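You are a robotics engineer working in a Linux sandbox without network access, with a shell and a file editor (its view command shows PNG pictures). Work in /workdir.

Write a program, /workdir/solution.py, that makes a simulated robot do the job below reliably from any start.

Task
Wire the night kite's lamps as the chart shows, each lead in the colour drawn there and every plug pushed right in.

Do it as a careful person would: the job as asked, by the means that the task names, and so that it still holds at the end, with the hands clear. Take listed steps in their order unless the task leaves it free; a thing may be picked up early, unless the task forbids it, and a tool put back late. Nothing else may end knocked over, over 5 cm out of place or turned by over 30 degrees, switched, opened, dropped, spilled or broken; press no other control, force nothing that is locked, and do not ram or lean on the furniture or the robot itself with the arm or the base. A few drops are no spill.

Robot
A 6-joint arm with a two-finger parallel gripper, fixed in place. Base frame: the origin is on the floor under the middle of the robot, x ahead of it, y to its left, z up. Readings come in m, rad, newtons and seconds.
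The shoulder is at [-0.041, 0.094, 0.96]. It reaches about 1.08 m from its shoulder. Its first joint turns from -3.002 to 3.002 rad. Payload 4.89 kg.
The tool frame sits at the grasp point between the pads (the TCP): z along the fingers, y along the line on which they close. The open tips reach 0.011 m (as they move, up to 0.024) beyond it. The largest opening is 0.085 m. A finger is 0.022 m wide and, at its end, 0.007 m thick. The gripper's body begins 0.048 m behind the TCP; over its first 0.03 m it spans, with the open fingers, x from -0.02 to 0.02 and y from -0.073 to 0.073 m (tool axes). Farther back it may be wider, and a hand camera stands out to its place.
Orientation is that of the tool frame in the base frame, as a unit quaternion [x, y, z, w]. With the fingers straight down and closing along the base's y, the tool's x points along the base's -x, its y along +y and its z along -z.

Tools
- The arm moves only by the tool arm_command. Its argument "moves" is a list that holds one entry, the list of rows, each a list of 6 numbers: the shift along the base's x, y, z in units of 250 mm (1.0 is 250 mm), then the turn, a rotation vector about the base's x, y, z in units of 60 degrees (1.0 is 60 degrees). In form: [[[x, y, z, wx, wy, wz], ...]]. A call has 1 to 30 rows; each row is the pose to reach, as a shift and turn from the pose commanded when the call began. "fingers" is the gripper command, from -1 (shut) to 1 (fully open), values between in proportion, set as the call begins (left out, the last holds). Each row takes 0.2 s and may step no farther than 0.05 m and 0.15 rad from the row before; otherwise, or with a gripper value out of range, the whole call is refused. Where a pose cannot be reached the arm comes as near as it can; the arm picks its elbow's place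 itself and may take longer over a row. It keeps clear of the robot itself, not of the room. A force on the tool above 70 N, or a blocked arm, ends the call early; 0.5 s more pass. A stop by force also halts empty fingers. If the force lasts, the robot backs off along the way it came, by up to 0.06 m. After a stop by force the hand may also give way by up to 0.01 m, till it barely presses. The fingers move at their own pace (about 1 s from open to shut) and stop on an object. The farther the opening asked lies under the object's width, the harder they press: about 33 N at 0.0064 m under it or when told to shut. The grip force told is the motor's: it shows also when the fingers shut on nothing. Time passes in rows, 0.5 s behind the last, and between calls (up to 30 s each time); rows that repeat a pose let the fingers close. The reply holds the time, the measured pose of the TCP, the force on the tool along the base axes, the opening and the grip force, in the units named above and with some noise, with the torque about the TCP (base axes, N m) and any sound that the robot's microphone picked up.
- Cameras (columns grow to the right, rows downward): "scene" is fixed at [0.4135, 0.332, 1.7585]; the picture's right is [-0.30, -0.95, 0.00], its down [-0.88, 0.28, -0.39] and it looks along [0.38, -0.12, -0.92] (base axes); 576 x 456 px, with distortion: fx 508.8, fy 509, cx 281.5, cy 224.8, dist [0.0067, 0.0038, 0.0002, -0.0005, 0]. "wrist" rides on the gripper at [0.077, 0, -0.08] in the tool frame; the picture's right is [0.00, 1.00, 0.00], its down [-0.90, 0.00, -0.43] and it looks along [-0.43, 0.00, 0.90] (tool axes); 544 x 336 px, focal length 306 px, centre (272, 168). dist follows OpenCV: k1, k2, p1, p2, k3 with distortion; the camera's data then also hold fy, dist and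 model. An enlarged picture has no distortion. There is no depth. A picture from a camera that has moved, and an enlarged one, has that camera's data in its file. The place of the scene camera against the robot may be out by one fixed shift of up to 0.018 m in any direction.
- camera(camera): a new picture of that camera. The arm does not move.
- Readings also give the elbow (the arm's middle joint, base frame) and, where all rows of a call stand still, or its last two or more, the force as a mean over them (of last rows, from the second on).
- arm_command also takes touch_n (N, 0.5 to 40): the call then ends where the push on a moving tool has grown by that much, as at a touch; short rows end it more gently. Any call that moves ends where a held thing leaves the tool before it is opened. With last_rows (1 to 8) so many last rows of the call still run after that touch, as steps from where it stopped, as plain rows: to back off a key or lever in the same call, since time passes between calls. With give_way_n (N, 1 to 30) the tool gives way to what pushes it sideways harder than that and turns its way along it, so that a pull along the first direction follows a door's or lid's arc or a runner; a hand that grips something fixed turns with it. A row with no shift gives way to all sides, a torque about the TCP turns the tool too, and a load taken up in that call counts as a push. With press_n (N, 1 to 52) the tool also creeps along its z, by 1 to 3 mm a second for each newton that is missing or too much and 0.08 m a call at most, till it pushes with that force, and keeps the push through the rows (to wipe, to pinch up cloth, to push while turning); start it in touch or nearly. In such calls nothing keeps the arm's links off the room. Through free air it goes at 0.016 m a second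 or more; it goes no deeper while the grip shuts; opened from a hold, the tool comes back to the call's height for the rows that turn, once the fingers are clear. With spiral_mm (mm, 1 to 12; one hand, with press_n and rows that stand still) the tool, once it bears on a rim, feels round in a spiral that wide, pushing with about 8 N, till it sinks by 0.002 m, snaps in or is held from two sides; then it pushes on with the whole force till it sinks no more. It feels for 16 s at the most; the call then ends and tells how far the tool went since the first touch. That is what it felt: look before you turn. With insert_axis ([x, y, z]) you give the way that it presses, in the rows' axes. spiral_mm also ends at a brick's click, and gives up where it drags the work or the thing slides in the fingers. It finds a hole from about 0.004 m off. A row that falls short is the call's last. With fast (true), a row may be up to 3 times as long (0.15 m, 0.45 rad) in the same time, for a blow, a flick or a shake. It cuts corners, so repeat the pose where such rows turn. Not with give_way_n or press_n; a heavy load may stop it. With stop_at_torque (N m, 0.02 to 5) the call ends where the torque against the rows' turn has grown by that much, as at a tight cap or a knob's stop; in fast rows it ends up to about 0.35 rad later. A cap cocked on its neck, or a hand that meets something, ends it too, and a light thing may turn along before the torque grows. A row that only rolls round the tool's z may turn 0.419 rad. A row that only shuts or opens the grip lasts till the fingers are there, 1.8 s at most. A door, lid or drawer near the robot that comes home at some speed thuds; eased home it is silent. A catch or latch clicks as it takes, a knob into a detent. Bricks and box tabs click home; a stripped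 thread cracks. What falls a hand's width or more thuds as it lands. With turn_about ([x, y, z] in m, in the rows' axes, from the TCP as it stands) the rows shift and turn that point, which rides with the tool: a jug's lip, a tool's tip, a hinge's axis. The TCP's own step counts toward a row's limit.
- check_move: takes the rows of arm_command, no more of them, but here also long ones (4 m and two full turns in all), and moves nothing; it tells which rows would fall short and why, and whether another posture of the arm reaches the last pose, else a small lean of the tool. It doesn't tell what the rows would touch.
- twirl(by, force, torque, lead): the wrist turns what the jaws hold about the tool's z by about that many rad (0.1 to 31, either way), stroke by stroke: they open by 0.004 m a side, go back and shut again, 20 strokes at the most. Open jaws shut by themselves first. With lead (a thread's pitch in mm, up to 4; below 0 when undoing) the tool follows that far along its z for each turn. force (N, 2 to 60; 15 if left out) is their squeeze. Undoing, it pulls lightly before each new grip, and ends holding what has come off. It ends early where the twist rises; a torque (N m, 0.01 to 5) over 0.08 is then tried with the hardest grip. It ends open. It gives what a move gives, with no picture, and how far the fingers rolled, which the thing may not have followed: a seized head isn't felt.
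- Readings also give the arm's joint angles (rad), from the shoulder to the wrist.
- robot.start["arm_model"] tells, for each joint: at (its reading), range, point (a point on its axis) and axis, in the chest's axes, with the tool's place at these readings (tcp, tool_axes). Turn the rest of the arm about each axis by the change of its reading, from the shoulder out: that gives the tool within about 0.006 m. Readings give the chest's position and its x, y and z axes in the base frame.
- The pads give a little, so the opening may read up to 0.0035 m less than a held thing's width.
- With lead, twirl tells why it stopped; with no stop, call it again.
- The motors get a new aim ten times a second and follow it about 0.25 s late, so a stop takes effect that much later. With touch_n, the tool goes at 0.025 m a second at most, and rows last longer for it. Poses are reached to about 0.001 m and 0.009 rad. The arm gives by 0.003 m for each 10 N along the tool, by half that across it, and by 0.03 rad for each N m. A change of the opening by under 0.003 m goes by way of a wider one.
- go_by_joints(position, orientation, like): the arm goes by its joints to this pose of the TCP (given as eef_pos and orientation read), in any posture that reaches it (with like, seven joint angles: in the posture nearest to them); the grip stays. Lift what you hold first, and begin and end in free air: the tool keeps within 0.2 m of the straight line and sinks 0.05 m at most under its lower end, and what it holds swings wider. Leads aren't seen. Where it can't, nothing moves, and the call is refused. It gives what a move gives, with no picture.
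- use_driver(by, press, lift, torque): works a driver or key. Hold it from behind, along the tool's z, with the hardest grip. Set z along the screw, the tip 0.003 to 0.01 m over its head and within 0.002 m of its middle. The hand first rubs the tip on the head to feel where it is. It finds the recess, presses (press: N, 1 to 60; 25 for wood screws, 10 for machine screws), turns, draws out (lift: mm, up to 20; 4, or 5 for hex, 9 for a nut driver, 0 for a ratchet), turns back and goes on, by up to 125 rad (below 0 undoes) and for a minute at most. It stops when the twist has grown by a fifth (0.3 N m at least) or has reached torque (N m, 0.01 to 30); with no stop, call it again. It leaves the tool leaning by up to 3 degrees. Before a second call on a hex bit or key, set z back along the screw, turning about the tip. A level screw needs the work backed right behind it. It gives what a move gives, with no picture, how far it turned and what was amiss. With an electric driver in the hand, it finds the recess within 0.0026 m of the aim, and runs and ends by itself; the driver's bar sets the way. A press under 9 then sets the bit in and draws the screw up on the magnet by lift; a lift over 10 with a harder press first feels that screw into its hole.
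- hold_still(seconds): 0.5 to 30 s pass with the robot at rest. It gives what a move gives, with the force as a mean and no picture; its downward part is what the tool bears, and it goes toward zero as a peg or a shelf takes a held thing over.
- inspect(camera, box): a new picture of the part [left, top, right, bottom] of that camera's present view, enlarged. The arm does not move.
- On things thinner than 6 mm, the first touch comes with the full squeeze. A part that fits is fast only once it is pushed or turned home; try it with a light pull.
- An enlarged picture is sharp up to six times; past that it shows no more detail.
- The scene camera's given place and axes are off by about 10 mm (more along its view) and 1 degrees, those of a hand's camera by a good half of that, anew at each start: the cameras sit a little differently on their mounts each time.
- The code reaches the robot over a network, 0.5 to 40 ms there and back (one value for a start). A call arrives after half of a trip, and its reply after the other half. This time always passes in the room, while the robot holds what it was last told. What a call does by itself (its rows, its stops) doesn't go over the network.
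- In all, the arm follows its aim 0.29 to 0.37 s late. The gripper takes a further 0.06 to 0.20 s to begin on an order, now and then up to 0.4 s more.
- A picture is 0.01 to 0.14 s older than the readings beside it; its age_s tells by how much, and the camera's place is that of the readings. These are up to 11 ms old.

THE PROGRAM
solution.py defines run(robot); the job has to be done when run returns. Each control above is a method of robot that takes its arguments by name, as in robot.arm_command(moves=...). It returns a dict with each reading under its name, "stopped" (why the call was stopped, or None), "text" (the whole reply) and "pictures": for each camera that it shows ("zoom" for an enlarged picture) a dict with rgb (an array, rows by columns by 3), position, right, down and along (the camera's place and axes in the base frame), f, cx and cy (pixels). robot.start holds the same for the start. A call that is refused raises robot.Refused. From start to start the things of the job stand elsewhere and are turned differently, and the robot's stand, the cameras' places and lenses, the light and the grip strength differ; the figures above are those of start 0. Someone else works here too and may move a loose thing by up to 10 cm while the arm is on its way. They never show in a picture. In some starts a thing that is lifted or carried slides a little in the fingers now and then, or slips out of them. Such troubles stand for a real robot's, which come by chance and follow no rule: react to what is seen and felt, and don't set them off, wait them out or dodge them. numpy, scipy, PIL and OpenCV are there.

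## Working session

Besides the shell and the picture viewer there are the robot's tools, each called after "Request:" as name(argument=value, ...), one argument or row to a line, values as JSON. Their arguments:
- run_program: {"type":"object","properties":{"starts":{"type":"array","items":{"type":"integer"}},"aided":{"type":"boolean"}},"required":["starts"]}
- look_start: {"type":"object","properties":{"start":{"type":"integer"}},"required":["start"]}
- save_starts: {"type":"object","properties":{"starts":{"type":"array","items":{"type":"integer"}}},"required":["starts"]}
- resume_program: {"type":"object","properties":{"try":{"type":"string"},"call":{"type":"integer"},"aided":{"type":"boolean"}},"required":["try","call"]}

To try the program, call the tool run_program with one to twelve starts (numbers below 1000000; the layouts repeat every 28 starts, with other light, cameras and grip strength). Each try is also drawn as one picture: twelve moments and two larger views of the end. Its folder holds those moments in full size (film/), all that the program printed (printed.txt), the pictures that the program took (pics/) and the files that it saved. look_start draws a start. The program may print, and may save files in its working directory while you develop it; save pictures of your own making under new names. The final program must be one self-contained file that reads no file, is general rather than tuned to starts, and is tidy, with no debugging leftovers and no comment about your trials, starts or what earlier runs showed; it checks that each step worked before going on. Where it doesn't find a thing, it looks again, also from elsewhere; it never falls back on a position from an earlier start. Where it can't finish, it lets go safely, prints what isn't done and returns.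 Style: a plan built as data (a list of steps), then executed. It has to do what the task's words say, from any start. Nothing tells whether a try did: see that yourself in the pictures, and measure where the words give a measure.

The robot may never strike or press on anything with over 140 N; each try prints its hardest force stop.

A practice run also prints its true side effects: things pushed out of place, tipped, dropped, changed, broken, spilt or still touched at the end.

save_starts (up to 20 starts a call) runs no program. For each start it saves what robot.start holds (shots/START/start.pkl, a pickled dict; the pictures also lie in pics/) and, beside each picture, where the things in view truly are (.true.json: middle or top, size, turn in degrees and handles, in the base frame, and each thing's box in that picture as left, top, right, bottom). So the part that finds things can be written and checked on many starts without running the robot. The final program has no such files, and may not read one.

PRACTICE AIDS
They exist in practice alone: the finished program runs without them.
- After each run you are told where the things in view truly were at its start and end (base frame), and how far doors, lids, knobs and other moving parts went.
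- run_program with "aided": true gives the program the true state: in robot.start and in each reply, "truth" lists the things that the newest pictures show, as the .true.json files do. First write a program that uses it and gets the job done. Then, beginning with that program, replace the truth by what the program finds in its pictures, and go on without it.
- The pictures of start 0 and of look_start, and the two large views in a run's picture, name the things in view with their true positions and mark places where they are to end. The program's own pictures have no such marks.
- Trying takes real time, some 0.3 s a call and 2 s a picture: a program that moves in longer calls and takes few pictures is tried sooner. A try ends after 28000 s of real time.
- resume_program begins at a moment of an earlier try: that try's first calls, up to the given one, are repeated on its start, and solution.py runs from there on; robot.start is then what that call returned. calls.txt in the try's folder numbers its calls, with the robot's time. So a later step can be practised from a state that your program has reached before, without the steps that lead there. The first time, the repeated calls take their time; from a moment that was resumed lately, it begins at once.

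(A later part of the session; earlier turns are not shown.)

View /workdir/v/a.png

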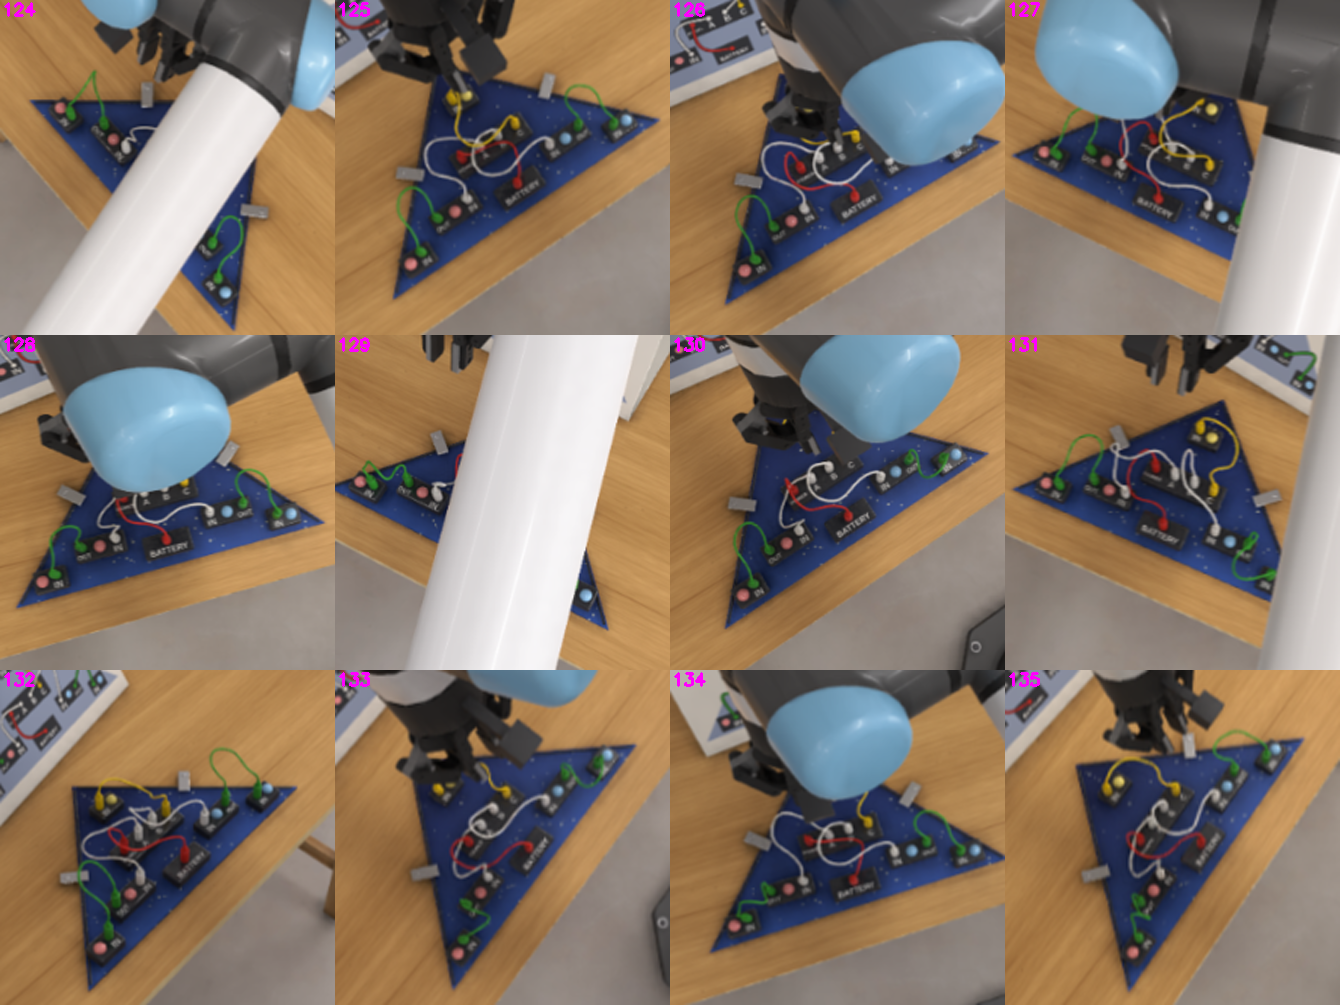

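View /workdir/v/b.png

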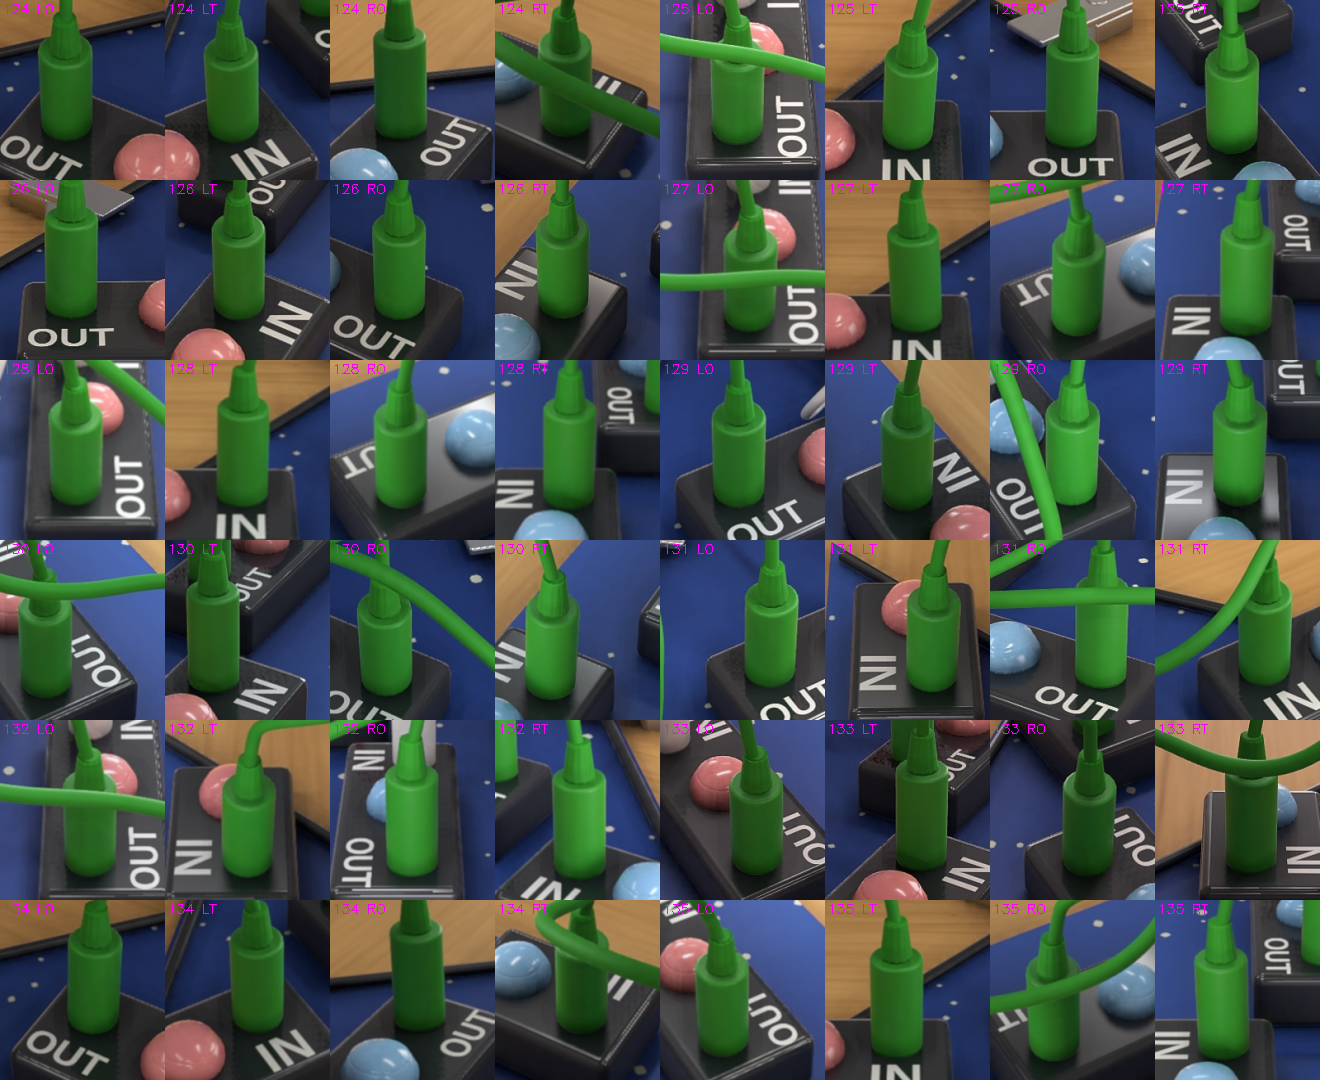

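Request:
run_program(
  starts=[136,137,138,139,140,141,142,143,144,145,146,147],
)

```text
start 136: the program ran to its end; ended at 987 s after 347 calls; force stops 0; side effects: none; picture: runs/031_start136/film.png
truly, at the start (base frame, m): red lead middle [0.816, -0.074, 0.742]; red plug middle [0.828, -0.003, 0.746], turned 114.0 degrees; red plug middle [0.865, -0.022, 0.746], turned 64.0 degrees; yellow lead middle [0.535, 0.678, 0.742]; yellow plug middle [0.507, 0.607, 0.746], turned 9.0 degrees; yellow plug middle [0.548, 0.603, 0.746], turned 155.0 degrees; white lead middle [0.556, -0.116, 0.742]; white plug middle [0.527, -0.042, 0.746], turned 171.0 degrees; white plug middle [0.569, -0.038, 0.746], turned 47.0 degrees; white lead middle [0.76, 0.713, 0.742]; white plug middle [0.711, 0.651, 0.746], turned -14.0 degrees; white plug middle [0.749, 0.635, 0.746], turned 143.0 degrees; green lead middle [0.747, 0.042, 0.742]; green plug middle [0.693, 0.08, 0.746], turned -163.0 degrees; green plug middle [0.726, 0.105, 0.746], turned 61.0 degrees; green lead middle [0.691, 0.611, 0.742]
truly, at the end (base frame, m): red lead middle [0.591, 0.32, 0.788]; red plug middle [0.631, 0.328, 0.775], turned 49.0 degrees; red plug middle [0.55, 0.28, 0.776], turned -27.0 degrees; yellow lead middle [0.689, 0.244, 0.792]; yellow plug middle [0.719, 0.291, 0.775], turned 84.0 degrees; yellow plug middle [0.631, 0.232, 0.775], turned -60.0 degrees; white lead middle [0.602, 0.324, 0.793]; white plug middle [0.574, 0.354, 0.775], turned 1.0 degrees; white plug middle [0.631, 0.296, 0.775], turned 69.0 degrees; white lead middle [0.606, 0.262, 0.839]; white plug middle [0.574, 0.206, 0.775], turned -123.0 degrees; white plug middle [0.631, 0.264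, 0.775], turned -107.0 degrees; green lead middle [0.584, 0.424, 0.824]; green plug middle [0.574, 0.406, 0.775], turned -20.0 degrees; green plug middle [0.545, 0.452, 0.775], turned -99.0 degrees; green lead middle [0.587, 0.131, 0.814]
Trouble with the white lead from A to left IN: the plug did not go into left IN
All leads are wired as the chart shows.

start 137: the program ran to its end; ended at 874 s after 333 calls; force stops 0; side effects: none; picture: runs/031_start137/film.png
truly, at the start (base frame, m): red lead middle [0.918, -0.107, 0.742]; red plug middle [0.87, -0.054, 0.746], turned 165.0 degrees; red plug middle [0.908, -0.036, 0.746], turned 115.0 degrees; yellow lead middle [0.631, 0.596, 0.742]; yellow plug middle [0.595, 0.541, 0.746], turned -27.0 degrees; yellow plug middle [0.629, 0.517, 0.746], turned 134.0 degrees; white lead middle [0.613, -0.111, 0.742]; white plug middle [0.556, -0.056, 0.746], turned -165.0 degrees; white plug middle [0.593, -0.035, 0.746], turned 71.0 degrees; white lead middle [0.732, 0.585, 0.742]; white plug middle [0.75, 0.508, 0.746], turned 43.0 degrees; white plug middle [0.786, 0.529, 0.746], turned -157.0 degrees; green lead middle [0.754, -0.036, 0.742]; green plug middle [0.744, 0.03, 0.746], turned 151.0 degrees; green plug middle [0.785, 0.023, 0.746], turned 15.0 degrees; green lead middle [0.652, 0.685, 0.742]
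truly, at the end (base frame, m): red lead middle [0.656, 0.3, 0.799]; red plug middle [0.681, 0.327, 0.775], turned 44.0 degrees; red plug middle [0.6, 0.28, 0.775], turned -29.0 degrees; yellow lead middle [0.708, 0.278, 0.821]; yellow plug middle [0.681, 0.232, 0.775], turned -35.0 degrees; yellow plug middle [0.769, 0.291, 0.775], turned 118.0 degrees; white lead middle [0.638, 0.335, 0.79]; white plug middle [0.625, 0.353, 0.776], turned -34.0 degrees; white plug middle [0.681, 0.296, 0.775], turned 67.0 degrees; white lead middle [0.659, 0.27, 0.811]; white plug middle [0.681, 0.264, 0.775], turned -110.0 degrees; white plug middle [0.625, 0.207, 0.776], turned -101.0 degrees; green lead middle [0.635, 0.426, 0.823]; green plug middle [0.624, 0.406, 0.775], turned -21.0 degrees; green plug middle [0.595, 0.452, 0.775], turned -91.0 degrees; green lead middle [0.634, 0.133, 0.822]
All leads are wired as the chart shows.

start 138: the program ran to its end; ended at 930 s after 342 calls; force stops 0; side effects: none; picture: runs/031_start138/film.png
truly, at the start (base frame, m): red lead middle [0.874, -0.146, 0.742]; red plug middle [0.819, -0.1, 0.746], turned 173.0 degrees; red plug middle [0.854, -0.077, 0.746], turned 123.0 degrees; yellow lead middle [0.742, 0.462, 0.742]; yellow plug middle [0.716, 0.39, 0.746], turned 11.0 degrees; yellow plug middle [0.758, 0.388, 0.746], turned 157.0 degrees; white lead middle [0.623, -0.211, 0.742]; white plug middle [0.616, -0.132, 0.746], turned 155.0 degrees; white plug middle [0.657, -0.14, 0.746], turned 31.0 degrees; white lead middle [0.889, 0.488, 0.742]; white plug middle [0.847, 0.421, 0.746], turned 23.0 degrees; white plug middle [0.887, 0.409, 0.746], turned 148.0 degrees; green lead middle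 [0.732, -0.166, 0.742]; green plug middle [0.723, -0.1, 0.746], turned 150.0 degrees; green plug middle [0.764, -0.107, 0.746], turned 14.0 degrees; green lead middle [0.66, 0.521, 0.742]
truly, at the end (base frame, m): red lead middle [0.701, 0.21, 0.834]; red plug middle [0.731, 0.228, 0.775], turned 4.0 degrees; red plug middle [0.651, 0.18, 0.775], turned -42.0 degrees; yellow lead middle [0.787, 0.143, 0.792]; yellow plug middle [0.819, 0.191, 0.775], turned 89.0 degrees; yellow plug middle [0.731, 0.131, 0.775], turned -41.0 degrees; white lead middle [0.709, 0.244, 0.784]; white plug middle [0.674, 0.254, 0.775], turned -31.0 degrees; white plug middle [0.731, 0.196, 0.775], turned 69.0 degrees; white lead middle [0.701, 0.171, 0.828]; white plug middle [0.674, 0.106, 0.775], turned -129.0 degrees; white plug middle [0.731, 0.164, 0.775], turned -117.0 degrees; green lead middle [0.684, 0.324, 0.824]; green plug middle [0.674, 0.306, 0.775], turned -22.0 degrees; green plug middle [0.645, 0.352, 0.775], turned -102.0 degrees; green lead middle [0.684, 0.03, 0.822]
Trouble with the red lead from POWER to BATTERY: the grasp missed: the fingers shut to 1.6 mm
All leads are wired as the chart shows.

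start 139: the program ran to its end; ended at 1023 s after 402 calls; force stops 0; side effects: none; picture: runs/031_start139/film.png
truly, at the start (base frame, m): red lead middle [0.703, -0.083, 0.742]; red plug middle [0.679, -0.014, 0.746], turned 160.0 degrees; red plug middle [0.72, -0.016, 0.746], turned 33.0 degrees; yellow lead middle [0.498, 0.638, 0.742]; yellow plug middle [0.527, 0.567, 0.746], turned 53.0 degrees; yellow plug middle [0.56, 0.593, 0.746], turned -161.0 degrees; white lead middle [0.57, -0.095, 0.742]; white plug middle [0.551, -0.018, 0.746], turned 163.0 degrees; white plug middle [0.593, -0.019, 0.746], turned 39.0 degrees; white lead middle [0.86, 0.577, 0.742]; white plug middle [0.798, 0.529, 0.746], turned 3.0 degrees; white plug middle [0.831, 0.504, 0.746], turned 128.0 degrees; green lead middle [0.643, -0.155, 0.742]; green plug middle [0.635, -0.089, 0.746], turned 150.0 degrees; green plug middle [0.676, -0.097, 0.746], turned -4.0 degrees; green lead middle [0.611, 0.6, 0.742]
truly, at the end (base frame, m): red lead middle [0.589, 0.27, 0.834]; red plug middle [0.631, 0.278, 0.775], turned 49.0 degrees; red plug middle [0.551, 0.23, 0.775], turned -22.0 degrees; yellow lead middle [0.687, 0.193, 0.792]; yellow plug middle [0.719, 0.241, 0.775], turned 91.0 degrees; yellow plug middle [0.631, 0.182, 0.775], turned -39.0 degrees; white lead middle [0.599, 0.288, 0.79]; white plug middle [0.574, 0.305, 0.776], turned -31.0 degrees; white plug middle [0.631, 0.246, 0.775], turned 69.0 degrees; white lead middle [0.604, 0.208, 0.801]; white plug middle [0.631, 0.214, 0.775], turned -84.0 degrees; white plug middle [0.574, 0.155, 0.776], turned -138.0 degrees; green lead middle [0.547, 0.089, 0.829]; green plug middle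 [0.574, 0.104, 0.775], turned 19.0 degrees; green plug middle [0.545, 0.058, 0.775], turned -144.0 degrees; green lead middle [0.548, 0.371, 0.828]
All leads are wired as the chart shows.

start 140: the program ran to its end; ended at 1019 s after 365 calls; force stops 0; side effects: none; picture: runs/031_start140/film.png
truly, at the start (base frame, m): red lead middle [0.894, 0.061, 0.742]; red plug middle [0.875, 0.13, 0.746], turned 138.0 degrees; red plug middle [0.917, 0.129, 0.746], turned 75.0 degrees; yellow lead middle [0.754, 0.607, 0.742]; yellow plug middle [0.769, 0.544, 0.746], turned 19.0 degrees; yellow plug middle [0.81, 0.551, 0.746], turned -178.0 degrees; white lead middle [0.739, -0.027, 0.742]; white plug middle [0.686, 0.032, 0.746], turned -169.0 degrees; white plug middle [0.724, 0.05, 0.746], turned 67.0 degrees; white lead middle [0.858, 0.628, 0.742]; white plug middle [0.883, 0.553, 0.746], turned 73.0 degrees; white plug middle [0.918, 0.576, 0.746], turned -162.0 degrees; green lead middle [0.819, 0.006, 0.742]; green plug middle [0.81, 0.072, 0.746], turned 150.0 degrees; green plug middle [0.851, 0.064, 0.746], turned 14.0 degrees; green lead middle [0.745, 0.717, 0.742]
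truly, at the end (base frame, m): red lead middle [0.75, 0.366, 0.831]; red plug middle [0.781, 0.378, 0.775], turned 11.0 degrees; red plug middle [0.701, 0.33, 0.775], turned -37.0 degrees; yellow lead middle [0.815, 0.337, 0.792]; yellow plug middle [0.869, 0.341, 0.775], turned -94.0 degrees; yellow plug middle [0.781, 0.282, 0.775], turned -50.0 degrees; white lead middle [0.758, 0.393, 0.783]; white plug middle [0.724, 0.404, 0.775], turned -42.0 degrees; white plug middle [0.781, 0.346, 0.775], turned 69.0 degrees; white lead middle [0.747, 0.319, 0.819]; white plug middle [0.724, 0.256, 0.775], turned 174.0 degrees; white plug middle [0.781, 0.313, 0.775], turned -109.0 degrees; green lead middle [0.735, 0.479, 0.821]; green plug middle [0.725, 0.456, 0.775], turned -21.0 degrees; green plug middle [0.695, 0.503, 0.776], turned -114.0 degrees; green lead middle [0.718, 0.181, 0.789]
Trouble with the red lead from POWER to BATTERY: the grasp missed: the fingers shut to 2.1 mm
All leads are wired as the chart shows.

start 141: the program ran to its end; ended at 942 s after 343 calls; force stops 0; side effects: none; picture: runs/031_start141/film.png
truly, at the start (base frame, m): red lead middle [0.612, 0.109, 0.742]; red plug middle [0.59, 0.177, 0.746], turned 141.0 degrees; red plug middle [0.632, 0.178, 0.746], turned 77.0 degrees; yellow lead middle [0.473, 0.793, 0.742]; yellow plug middle [0.485, 0.717, 0.746], turned 40.0 degrees; yellow plug middle [0.523, 0.735, 0.746], turned -174.0 degrees; white lead middle [0.493, -0.056, 0.742]; white plug middle [0.481, 0.022, 0.746], turned 157.0 degrees; white plug middle [0.523, 0.017, 0.746], turned 33.0 degrees; white lead middle [0.719, 0.746, 0.742]; white plug middle [0.732, 0.668, 0.746], turned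 65.0 degrees; white plug middle [0.77, 0.686, 0.746], turned -170.0 degrees; green lead middle [0.567, -0.023, 0.742]; green plug middle [0.561, 0.044, 0.746], turned 147.0 degrees; green plug middle [0.601, 0.034, 0.746], turned 11.0 degrees; green lead middle [0.594, 0.738, 0.742]
truly, at the end (base frame, m): red lead middle [0.545, 0.429, 0.809]; red plug middle [0.581, 0.428, 0.775], turned 39.0 degrees; red plug middle [0.501, 0.38, 0.775], turned -37.0 degrees; yellow lead middle [0.64, 0.341, 0.797]; yellow plug middle [0.669, 0.391, 0.775], turned 87.0 degrees; yellow plug middle [0.581, 0.332, 0.775], turned -51.0 degrees; white lead middle [0.583, 0.446, 0.815]; white plug middle [0.581, 0.396, 0.775], turned 71.0 degrees; white plug middle [0.524, 0.454, 0.775], turned -96.0 degrees; white lead middle [0.545, 0.371, 0.811]; white plug middle [0.524, 0.307, 0.776], turned 168.0 degrees; white plug middle [0.581, 0.364, 0.775], turned -105.0 degrees; green lead middle [0.535, 0.529, 0.821]; green plug middle [0.524, 0.506, 0.775], turned -17.0 degrees; green plug middle [0.495, 0.553, 0.776], turned -92.0 degrees; green lead middle [0.501, 0.246, 0.819]
All leads are wired as the chart shows.

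start 142: the program ran to its end; ended at 1004 s after 364 calls; force stops 0; side effects: none; picture: runs/031_start142/film.png
truly, at the start (base frame, m): red lead middle [0.788, 0.024, 0.742]; red plug middle [0.746, 0.082, 0.746], turned 158.0 degrees; red plug middle [0.786, 0.096, 0.746], turned 109.0 degrees; yellow lead middle [0.63, 0.607, 0.742]; yellow plug middle [0.582, 0.552, 0.746], turned -22.0 degrees; yellow plug middle [0.617, 0.53, 0.746], turned 138.0 degrees; white lead middle [0.537, -0.056, 0.742]; white plug middle [0.522, 0.021, 0.746], turned 161.0 degrees; white plug middle [0.563, 0.018, 0.746], turned 37.0 degrees; white lead middle [0.788, 0.645, 0.742]; white plug middle [0.781, 0.567, 0.746], turned 50.0 degrees; white plug middle [0.822, 0.574, 0.746], turned 175.0 degrees; green lead middle [0.664, -0.079, 0.742]; green plug middle [0.658, -0.013, 0.746], turned 147.0 degrees; green plug middle [0.699, -0.022, 0.746], turned 11.0 degrees; green lead middle [0.714, 0.682, 0.742]
truly, at the end (base frame, m): red lead middle [0.597, 0.372, 0.828]; red plug middle [0.631, 0.378, 0.775], turned 29.0 degrees; red plug middle [0.551, 0.33, 0.775], turned -40.0 degrees; yellow lead middle [0.655, 0.332, 0.819]; yellow plug middle [0.631, 0.282, 0.775], turned -107.0 degrees; yellow plug middle [0.719, 0.341, 0.775], turned 100.0 degrees; white lead middle [0.609, 0.394, 0.784]; white plug middle [0.574, 0.404, 0.775], turned -35.0 degrees; white plug middle [0.631, 0.346, 0.775], turned 69.0 degrees; white lead middle [0.592, 0.324, 0.819]; white plug middle [0.574, 0.256, 0.775], turned -114.0 degrees; white plug middle [0.631, 0.314, 0.775], turned -106.0 degrees; green lead middle [0.583, 0.474, 0.825]; green plug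 middle [0.574, 0.456, 0.775], turned -31.0 degrees; green plug middle [0.545, 0.502, 0.775], turned -89.0 degrees; green lead middle [0.545, 0.191, 0.817]
All leads are wired as the chart shows.

start 143: the program ran to its end; ended at 1012 s after 361 calls; force stops 0; side effects: none; picture: runs/031_start143/film.png
truly, at the start (base frame, m): red lead middle [0.761, 0.08, 0.742]; red plug middle [0.718, 0.138, 0.746], turned 160.0 degrees; red plug middle [0.757, 0.152, 0.746], turned 110.0 degrees; yellow lead middle [0.732, 0.615, 0.742]; yellow plug middle [0.675, 0.563, 0.746], turned -17.0 degrees; yellow plug middle [0.711, 0.541, 0.746], turned 129.0 degrees; white lead middle [0.546, -0.072, 0.742]; white plug middle [0.554, 0.006, 0.746], turned 144.0 degrees; white plug middle [0.593, -0.009, 0.746], turned 20.0 degrees; white lead middle [0.794, 0.687, 0.742]; white plug middle [0.787, 0.608, 0.746], turned 50.0 degrees; white plug middle [0.829, 0.616, 0.746], turned 175.0 degrees; green lead middle [0.706, -0.017, 0.742]; green plug middle [0.662, 0.033, 0.746], turned -177.0 degrees; green plug middle [0.701, 0.05, 0.746], turned 47.0 degrees; green lead middle [0.689, 0.744, 0.742]
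truly, at the end (base frame, m): red lead middle [0.649, 0.368, 0.831]; red plug middle [0.681, 0.378, 0.775], turned 19.0 degrees; red plug middle [0.601, 0.33, 0.775], turned -38.0 degrees; yellow lead middle [0.738, 0.29, 0.798]; yellow plug middle [0.769, 0.341, 0.775], turned 97.0 degrees; yellow plug middle [0.681, 0.282, 0.775], turned -48.0 degrees; white lead middle [0.668, 0.396, 0.786]; white plug middle [0.624, 0.404, 0.775], turned -4.0 degrees; white plug middle [0.681, 0.346, 0.775], turned 70.0 degrees; white lead middle [0.647, 0.319, 0.819]; white plug middle [0.624, 0.256, 0.775], turned 170.0 degrees; white plug middle [0.681, 0.314, 0.775], turned -118.0 degrees; green lead middle [0.612, 0.475, 0.834]; green plug middle [0.595, 0.502, 0.775], turned 52.0 degrees; green plug middle [0.624, 0.456, 0.775], turned -21.0 degrees; green lead middle [0.592, 0.188, 0.808]
All leads are wired as the chart shows.

start 144: the program ran to its end; ended at 836 s after 313 calls; force stops 0; side effects: none; picture: runs/031_start144/film.png
truly, at the start (base frame, m): red lead middle [0.85, -0.195, 0.742]; red plug middle [0.8, -0.143, 0.746], turned -161.0 degrees; red plug middle [0.838, -0.125, 0.746], turned 54.0 degrees; yellow lead middle [0.64, 0.591, 0.742]; yellow plug middle [0.618, 0.518, 0.746], turned 14.0 degrees; yellow plug middle [0.66, 0.518, 0.746], turned 160.0 degrees; white lead middle [0.641, -0.092, 0.742]; white plug middle [0.604, -0.021, 0.746], turned 180.0 degrees; white plug middle [0.646, -0.014, 0.746], turned 161.0 degrees; white lead middle [0.823, 0.506, 0.742]; white plug middle [0.833, 0.428, 0.746], turned 75.0 degrees; white plug middle [0.872, 0.444, 0.746], turned -174.0 degrees; green lead middle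 [0.774, -0.116, 0.742]; green plug middle [0.756, -0.054, 0.746], turned 172.0 degrees; green plug middle [0.798, -0.051, 0.746], turned 18.0 degrees; green lead middle [0.854, 0.579, 0.742]
truly, at the end (base frame, m): red lead middle [0.695, 0.268, 0.823]; red plug middle [0.731, 0.278, 0.775], turned 46.0 degrees; red plug middle [0.651, 0.23, 0.775], turned -41.0 degrees; yellow lead middle [0.789, 0.193, 0.793]; yellow plug middle [0.819, 0.241, 0.775], turned 80.0 degrees; yellow plug middle [0.731, 0.182, 0.775], turned -43.0 degrees; white lead middle [0.709, 0.293, 0.785]; white plug middle [0.674, 0.304, 0.775], turned -44.0 degrees; white plug middle [0.731, 0.246, 0.775], turned 68.0 degrees; white lead middle [0.706, 0.22, 0.813]; white plug middle [0.731, 0.214, 0.775], turned -105.0 degrees; white plug middle [0.675, 0.156, 0.775], turned -102.0 degrees; green lead middle [0.65, 0.098, 0.815]; green plug middle [0.674, 0.104, 0.775], turned 19.0 degrees; green plug middle [0.646, 0.059, 0.776], turned 92.0 degrees; green lead middle [0.646, 0.372, 0.827]
All leads are wired as the chart shows.

start 145: the program ran to its end; ended at 878 s after 329 calls; force stops 0; side effects: none; picture: runs/031_start145/film.png
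truly, at the start (base frame, m): red lead middle [0.746, -0.224, 0.742]; red plug middle [0.721, -0.156, 0.746], turned 171.0 degrees; red plug middle [0.763, -0.154, 0.746], turned 80.0 degrees; yellow lead middle [0.598, 0.487, 0.742]; yellow plug middle [0.575, 0.414, 0.746], turned 13.0 degrees; yellow plug middle [0.617, 0.413, 0.746], turned 159.0 degrees; white lead middle [0.579, -0.17, 0.742]; white plug middle [0.525, -0.112, 0.746], turned -168.0 degrees; white plug middle [0.563, -0.092, 0.746], turned 68.0 degrees; white lead middle [0.873, 0.525, 0.742]; white plug middle [0.829, 0.459, 0.746], turned 21.0 degrees; white plug middle [0.868, 0.446, 0.746], turned 146.0 degrees; green lead middle [0.703, -0.118, 0.742]; green plug middle [0.699, -0.052, 0.746], turned 155.0 degrees; green plug middle [0.74, -0.061, 0.746], turned 5.0 degrees; green lead middle [0.729, 0.497, 0.742]
truly, at the end (base frame, m): red lead middle [0.599, 0.218, 0.831]; red plug middle [0.631, 0.228, 0.775], turned 20.0 degrees; red plug middle [0.551, 0.18, 0.775], turned -38.0 degrees; yellow lead middle [0.657, 0.183, 0.818]; yellow plug middle [0.631, 0.132, 0.775], turned -119.0 degrees; yellow plug middle [0.719, 0.191, 0.775], turned 90.0 degrees; white lead middle [0.613, 0.245, 0.785]; white plug middle [0.574, 0.254, 0.775], turned -18.0 degrees; white plug middle [0.631, 0.196, 0.775], turned 69.0 degrees; white lead middle [0.596, 0.169, 0.818]; white plug middle [0.574, 0.106, 0.775], turned 159.0 degrees; white plug middle [0.631, 0.164, 0.775], turned -107.0 degrees; green lead middle [0.586, 0.326, 0.818]; green plug middle [0.575, 0.306, 0.775], turned -24.0 degrees; green plug middle [0.545, 0.352, 0.775], turned -118.0 degrees; green lead middle [0.586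, 0.034, 0.824]
All leads are wired as the chart shows.

start 146: the program ran to its end; ended at 1241 s after 465 calls; force stops 0; side effects: none; picture: runs/031_start146/film.png
truly, at the start (base frame, m): red lead middle [0.948, -0.071, 0.742]; red plug middle [0.908, -0.012, 0.746], turned 157.0 degrees; red plug middle [0.948, 0.001, 0.746], turned 107.0 degrees; yellow lead middle [0.575, 0.606, 0.742]; yellow plug middle [0.595, 0.532, 0.746], turned 46.0 degrees; yellow plug middle [0.631, 0.554, 0.746], turned -168.0 degrees; white lead middle [0.73, -0.019, 0.742]; white plug middle [0.683, 0.044, 0.746], turned -173.0 degrees; white plug middle [0.722, 0.059, 0.746], turned 61.0 degrees; white lead middle [0.798, 0.675, 0.742]; white plug middle [0.795, 0.596, 0.746], turned 50.0 degrees; white plug middle [0.836, 0.606, 0.746], turned 179.0 degrees; green lead middle [0.784, 0.015, 0.742]; green plug middle [0.785, 0.081, 0.746], turned 140.0 degrees; green plug middle [0.825, 0.067, 0.746], turned 5.0 degrees; green lead middle [0.762, 0.555, 0.742]
truly, at the end (base frame, m): red lead middle [0.642, 0.33, 0.806]; red plug middle [0.681, 0.328, 0.775], turned 50.0 degrees; red plug middle [0.6, 0.28, 0.775], turned -28.0 degrees; yellow lead middle [0.699, 0.259, 0.803]; yellow plug middle [0.68, 0.232, 0.777], turned -48.0 degrees; yellow plug middle [0.769, 0.291, 0.775], turned 95.0 degrees; white lead middle [0.681, 0.349, 0.808]; white plug middle [0.681, 0.296, 0.775], turned 69.0 degrees; white plug middle [0.624, 0.354, 0.775], turned -95.0 degrees; white lead middle [0.665, 0.239, 0.792]; white plug middle [0.681, 0.264, 0.775], turned -84.0 degrees; white plug middle [0.624, 0.206, 0.775], turned -138.0 degrees;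 green lead middle [0.636, 0.427, 0.822]; green plug middle [0.624, 0.406, 0.775], turned -17.0 degrees; green plug middle [0.595, 0.452, 0.775], turned -88.0 degrees; green lead middle [0.633, 0.135, 0.825]
Trouble with the yellow lead from C to nose IN: the plug did not go into C
Trouble with the yellow lead from C to nose IN: the plug did not go into C
All leads are wired as the chart shows.

start 147: the program ran to its end; ended at 1006 s after 409 calls; force stops 0; side effects: none; picture: runs/031_start147/film.png
truly, at the start (base frame, m): red lead middle [0.739, -0.058, 0.742]; red plug middle [0.711, 0.009, 0.746], turned 146.0 degrees; red plug middle [0.752, 0.013, 0.746], turned 82.0 degrees; yellow lead middle [0.651, 0.614, 0.744]; yellow plug middle [0.596, 0.561, 0.746], turned -30.0 degrees; yellow plug middle [0.632, 0.541, 0.746], turned -31.0 degrees; white lead middle [0.684, -0.175, 0.742]; white plug middle [0.634, -0.114, 0.746], turned -172.0 degrees; white plug middle [0.673, -0.097, 0.746], turned 64.0 degrees; white lead middle [0.706, 0.51, 0.742]; white plug middle [0.706, 0.431, 0.746], turned 78.0 degrees; white plug middle [0.747, 0.442, 0.746], turned 174.0 degrees; green lead middle [0.824, -0.161, 0.742]; green plug middle [0.771, -0.121, 0.746], turned -165.0 degrees; green plug middle [0.805, -0.097, 0.746], turned 60.0 degrees; green lead middle [0.699, 0.637, 0.743]
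truly, at the end (base frame, m): red lead middle [0.699, 0.235, 0.806]; red plug middle [0.651, 0.23, 0.775], turned -121.0 degrees; red plug middle [0.731, 0.278, 0.775], turned 30.0 degrees; yellow lead middle [0.755, 0.233, 0.815]; yellow plug middle [0.731, 0.182, 0.775], turned -118.0 degrees; yellow plug middle [0.819, 0.241, 0.775], turned 80.0 degrees; white lead middle [0.702, 0.282, 0.794]; white plug middle [0.674, 0.304, 0.775], turned -30.0 degrees; white plug middle [0.731, 0.246, 0.775], turned 66.0 degrees; white lead middle [0.706, 0.221, 0.813]; white plug middle [0.731, 0.214, 0.775], turned -98.0 degrees; white plug middle [0.674, 0.156, 0.775], turned -92.0 degrees; green lead middle [0.686, 0.378, 0.821]; green plug middle [0.674, 0.356, 0.775], turned -9.0 degrees; green plug middle [0.645, 0.402, 0.775], turned -84.0 degrees; green lead middle [0.76, 0.531, 0.759]
Trouble with the green lead from right OUT to right tip IN: the green plug is not as it was seen before
Trouble with the green lead from right OUT to right tip IN: the green plug is not where it was expected
Trouble with the green lead from right OUT to right tip IN: no cable lies so that it can be grasped
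Trouble with the green lead from right OUT to right tip IN: the green plug is not as it was seen before
Trouble with the green lead from right OUT to right tip IN: the green plug is not where it was expected
Trouble with the green lead from right OUT to right tip IN: no cable lies so that it can be grasped
Trouble with the green lead from right OUT to right tip IN: the green plug is not where it was expected
Trouble with the green lead from right OUT to right tip IN: the green plug is not where it was expected
Trouble with the green lead from right OUT to right tip IN: no cable lies so that it can be grasped
Trouble with the green lead from right OUT to right tip IN: the green plug is not where it was expected
Trouble with the green lead from right OUT to right tip IN: the green plug is not as it was seen before
Trouble with the green lead from right OUT to right tip IN: no cable lies so that it can be grasped
Not done: the green lead from right OUT to right tip IN
```

```bash
cd /workdir; md5sum solution.py; sed -n 225,409p runs/031_start147/calls.txt | awk '{printf "%s%s ", $1,substr($4,1,1)}'
```

```text
fb73d07eee05241051e2915e42a500a5  solution.py
225i 226a 227i 228a 229i 230i 231i 232i 233a 234i 235a 236i 237a 238i 239a 240a 241a 242i 243i 244i 245i 246a 247i 248a 249i 250a 251a 252a 253i 254i 255i 256i 257a 258i 259a 260i 261a 262a 263a 264i 265a 266i 267a 268i 269i 270a 271i 272a 273i 274a 275i 276i 277a 278i 279i 280a 281i 282i 283a 284i 285a 286i 287a 288i 289a 290i 291a 292i 293i 294a 295i 296a 297i 298a 299i 300a 301i 302a 303i 304a 305a 306i 307i 308i 309i 310a 311i 312a 313i 314a 315i 316a 317a 318a 319i 320i 321i 322i 323a 324i 325a 326i 327a 328a 329a 330i 331i 332i 333i 334a 335i 336a 337i 338a 339a 340a 341i 342i 343i 344i 345a 346i 347a 348i 349a 350a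 351a 352i 353i 354i 355i 356a 357i 358a 359i 360a 361a 362a 363i 364i 365i 366i 367a 368i 369a 370i 371a 372a 373a 374i 375i 376i 377i 378a 379i 380a 381i 382a 383a 384a 385a 386i 387i 388i 389i 390a 391i 392a 393i 394a 395a 396i 397a 398a 399a 400i 401i 402i 403i 404a 405i 406a 407i 408a 409a 
```

View /workdir/runs/031_start147/film.png

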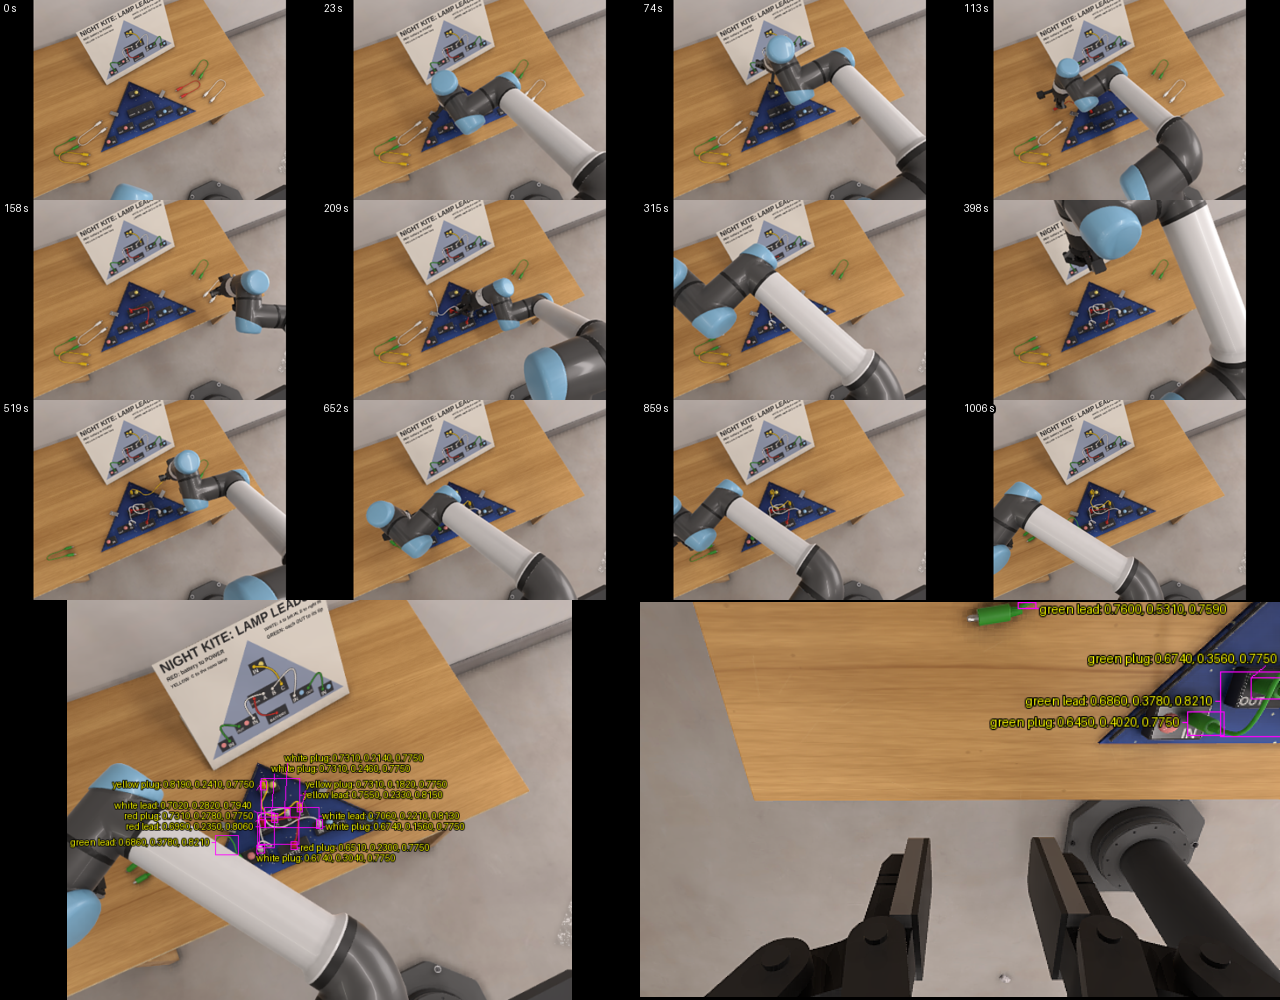

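```bash
cd /workdir && ls && ls parts dev runs | head -120 && wc -l parts/* solution.py && md5sum solution.py
```

```text
__pycache__
dev
log.txt
parts
parts_old
pics
runs
shots
solution.py
start0
v
dev:
after.py
ba0.py
ba0b.py
base0.py
build.sh
cal0.pkl
cal0b.pkl
calchk.py
carry.py
collect.py
crop.py
d1.py
d10.py
d11.py
d2.py
d3.py
d4.py
d5.py
d6.py
d7.py
d8.py
d9.py
debug.py
e1.py
e2.py
e3.py
e4.py
e5.py
exp_pinch.py
exp_slip.py
exp_swing.py
grips.py
inhand.py
k0.py
kites.pkl
kitexy.json
land.py
lib.py
mont.py
rep.sh
rises.py
seats.py
seats2.py
second.py
snaps.py
strips.py
sub.py
t1.py
t2.py
tiles.py
unused.py
verify.py

parts:
10_geometry.py
15_hand.py
20_kite.py
30_plugs.py
35_chart.py
40_world.py
45_planning.py
50_arm.py
55_eyes.py
60_worker.py
70_plan.py

runs:
003_start0
004_start0
005_start0
006_start0
007_start0
008_start0
009_start0
010_start0
011_start0
012_start0
012_start11
012_start15
012_start16
012_start23
012_start25
012_start9
013_start11
013_start13
013_start20
013_start25
014_start13
015_start11
015_start13
016_start13
017_start11
017_start13
018_start0
018_start20
018_start21
018_start6
019_start0
019_start20
019_start21
019_start6
020_start1
020_start2
020_start28
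020_start34
021_start10
021_start12
021_start3
021_start4
021_start5
021_start7
021_start8
021_start9
022_start14
022_start15
022_start16
022_start17
022_start18
022_start19
   182 parts/10_geometry.py
    50 parts/15_hand.py
    99 parts/20_kite.py
   177 parts/30_plugs.py
    70 parts/35_chart.py
   192 parts/40_world.py
   373 parts/45_planning.py
    60 parts/50_arm.py
   136 parts/55_eyes.py
   479 parts/60_worker.py
    67 parts/70_plan.py
  1885 solution.py
  3770 total
fb73d07eee05241051e2915e42a500a5  solution.py
```

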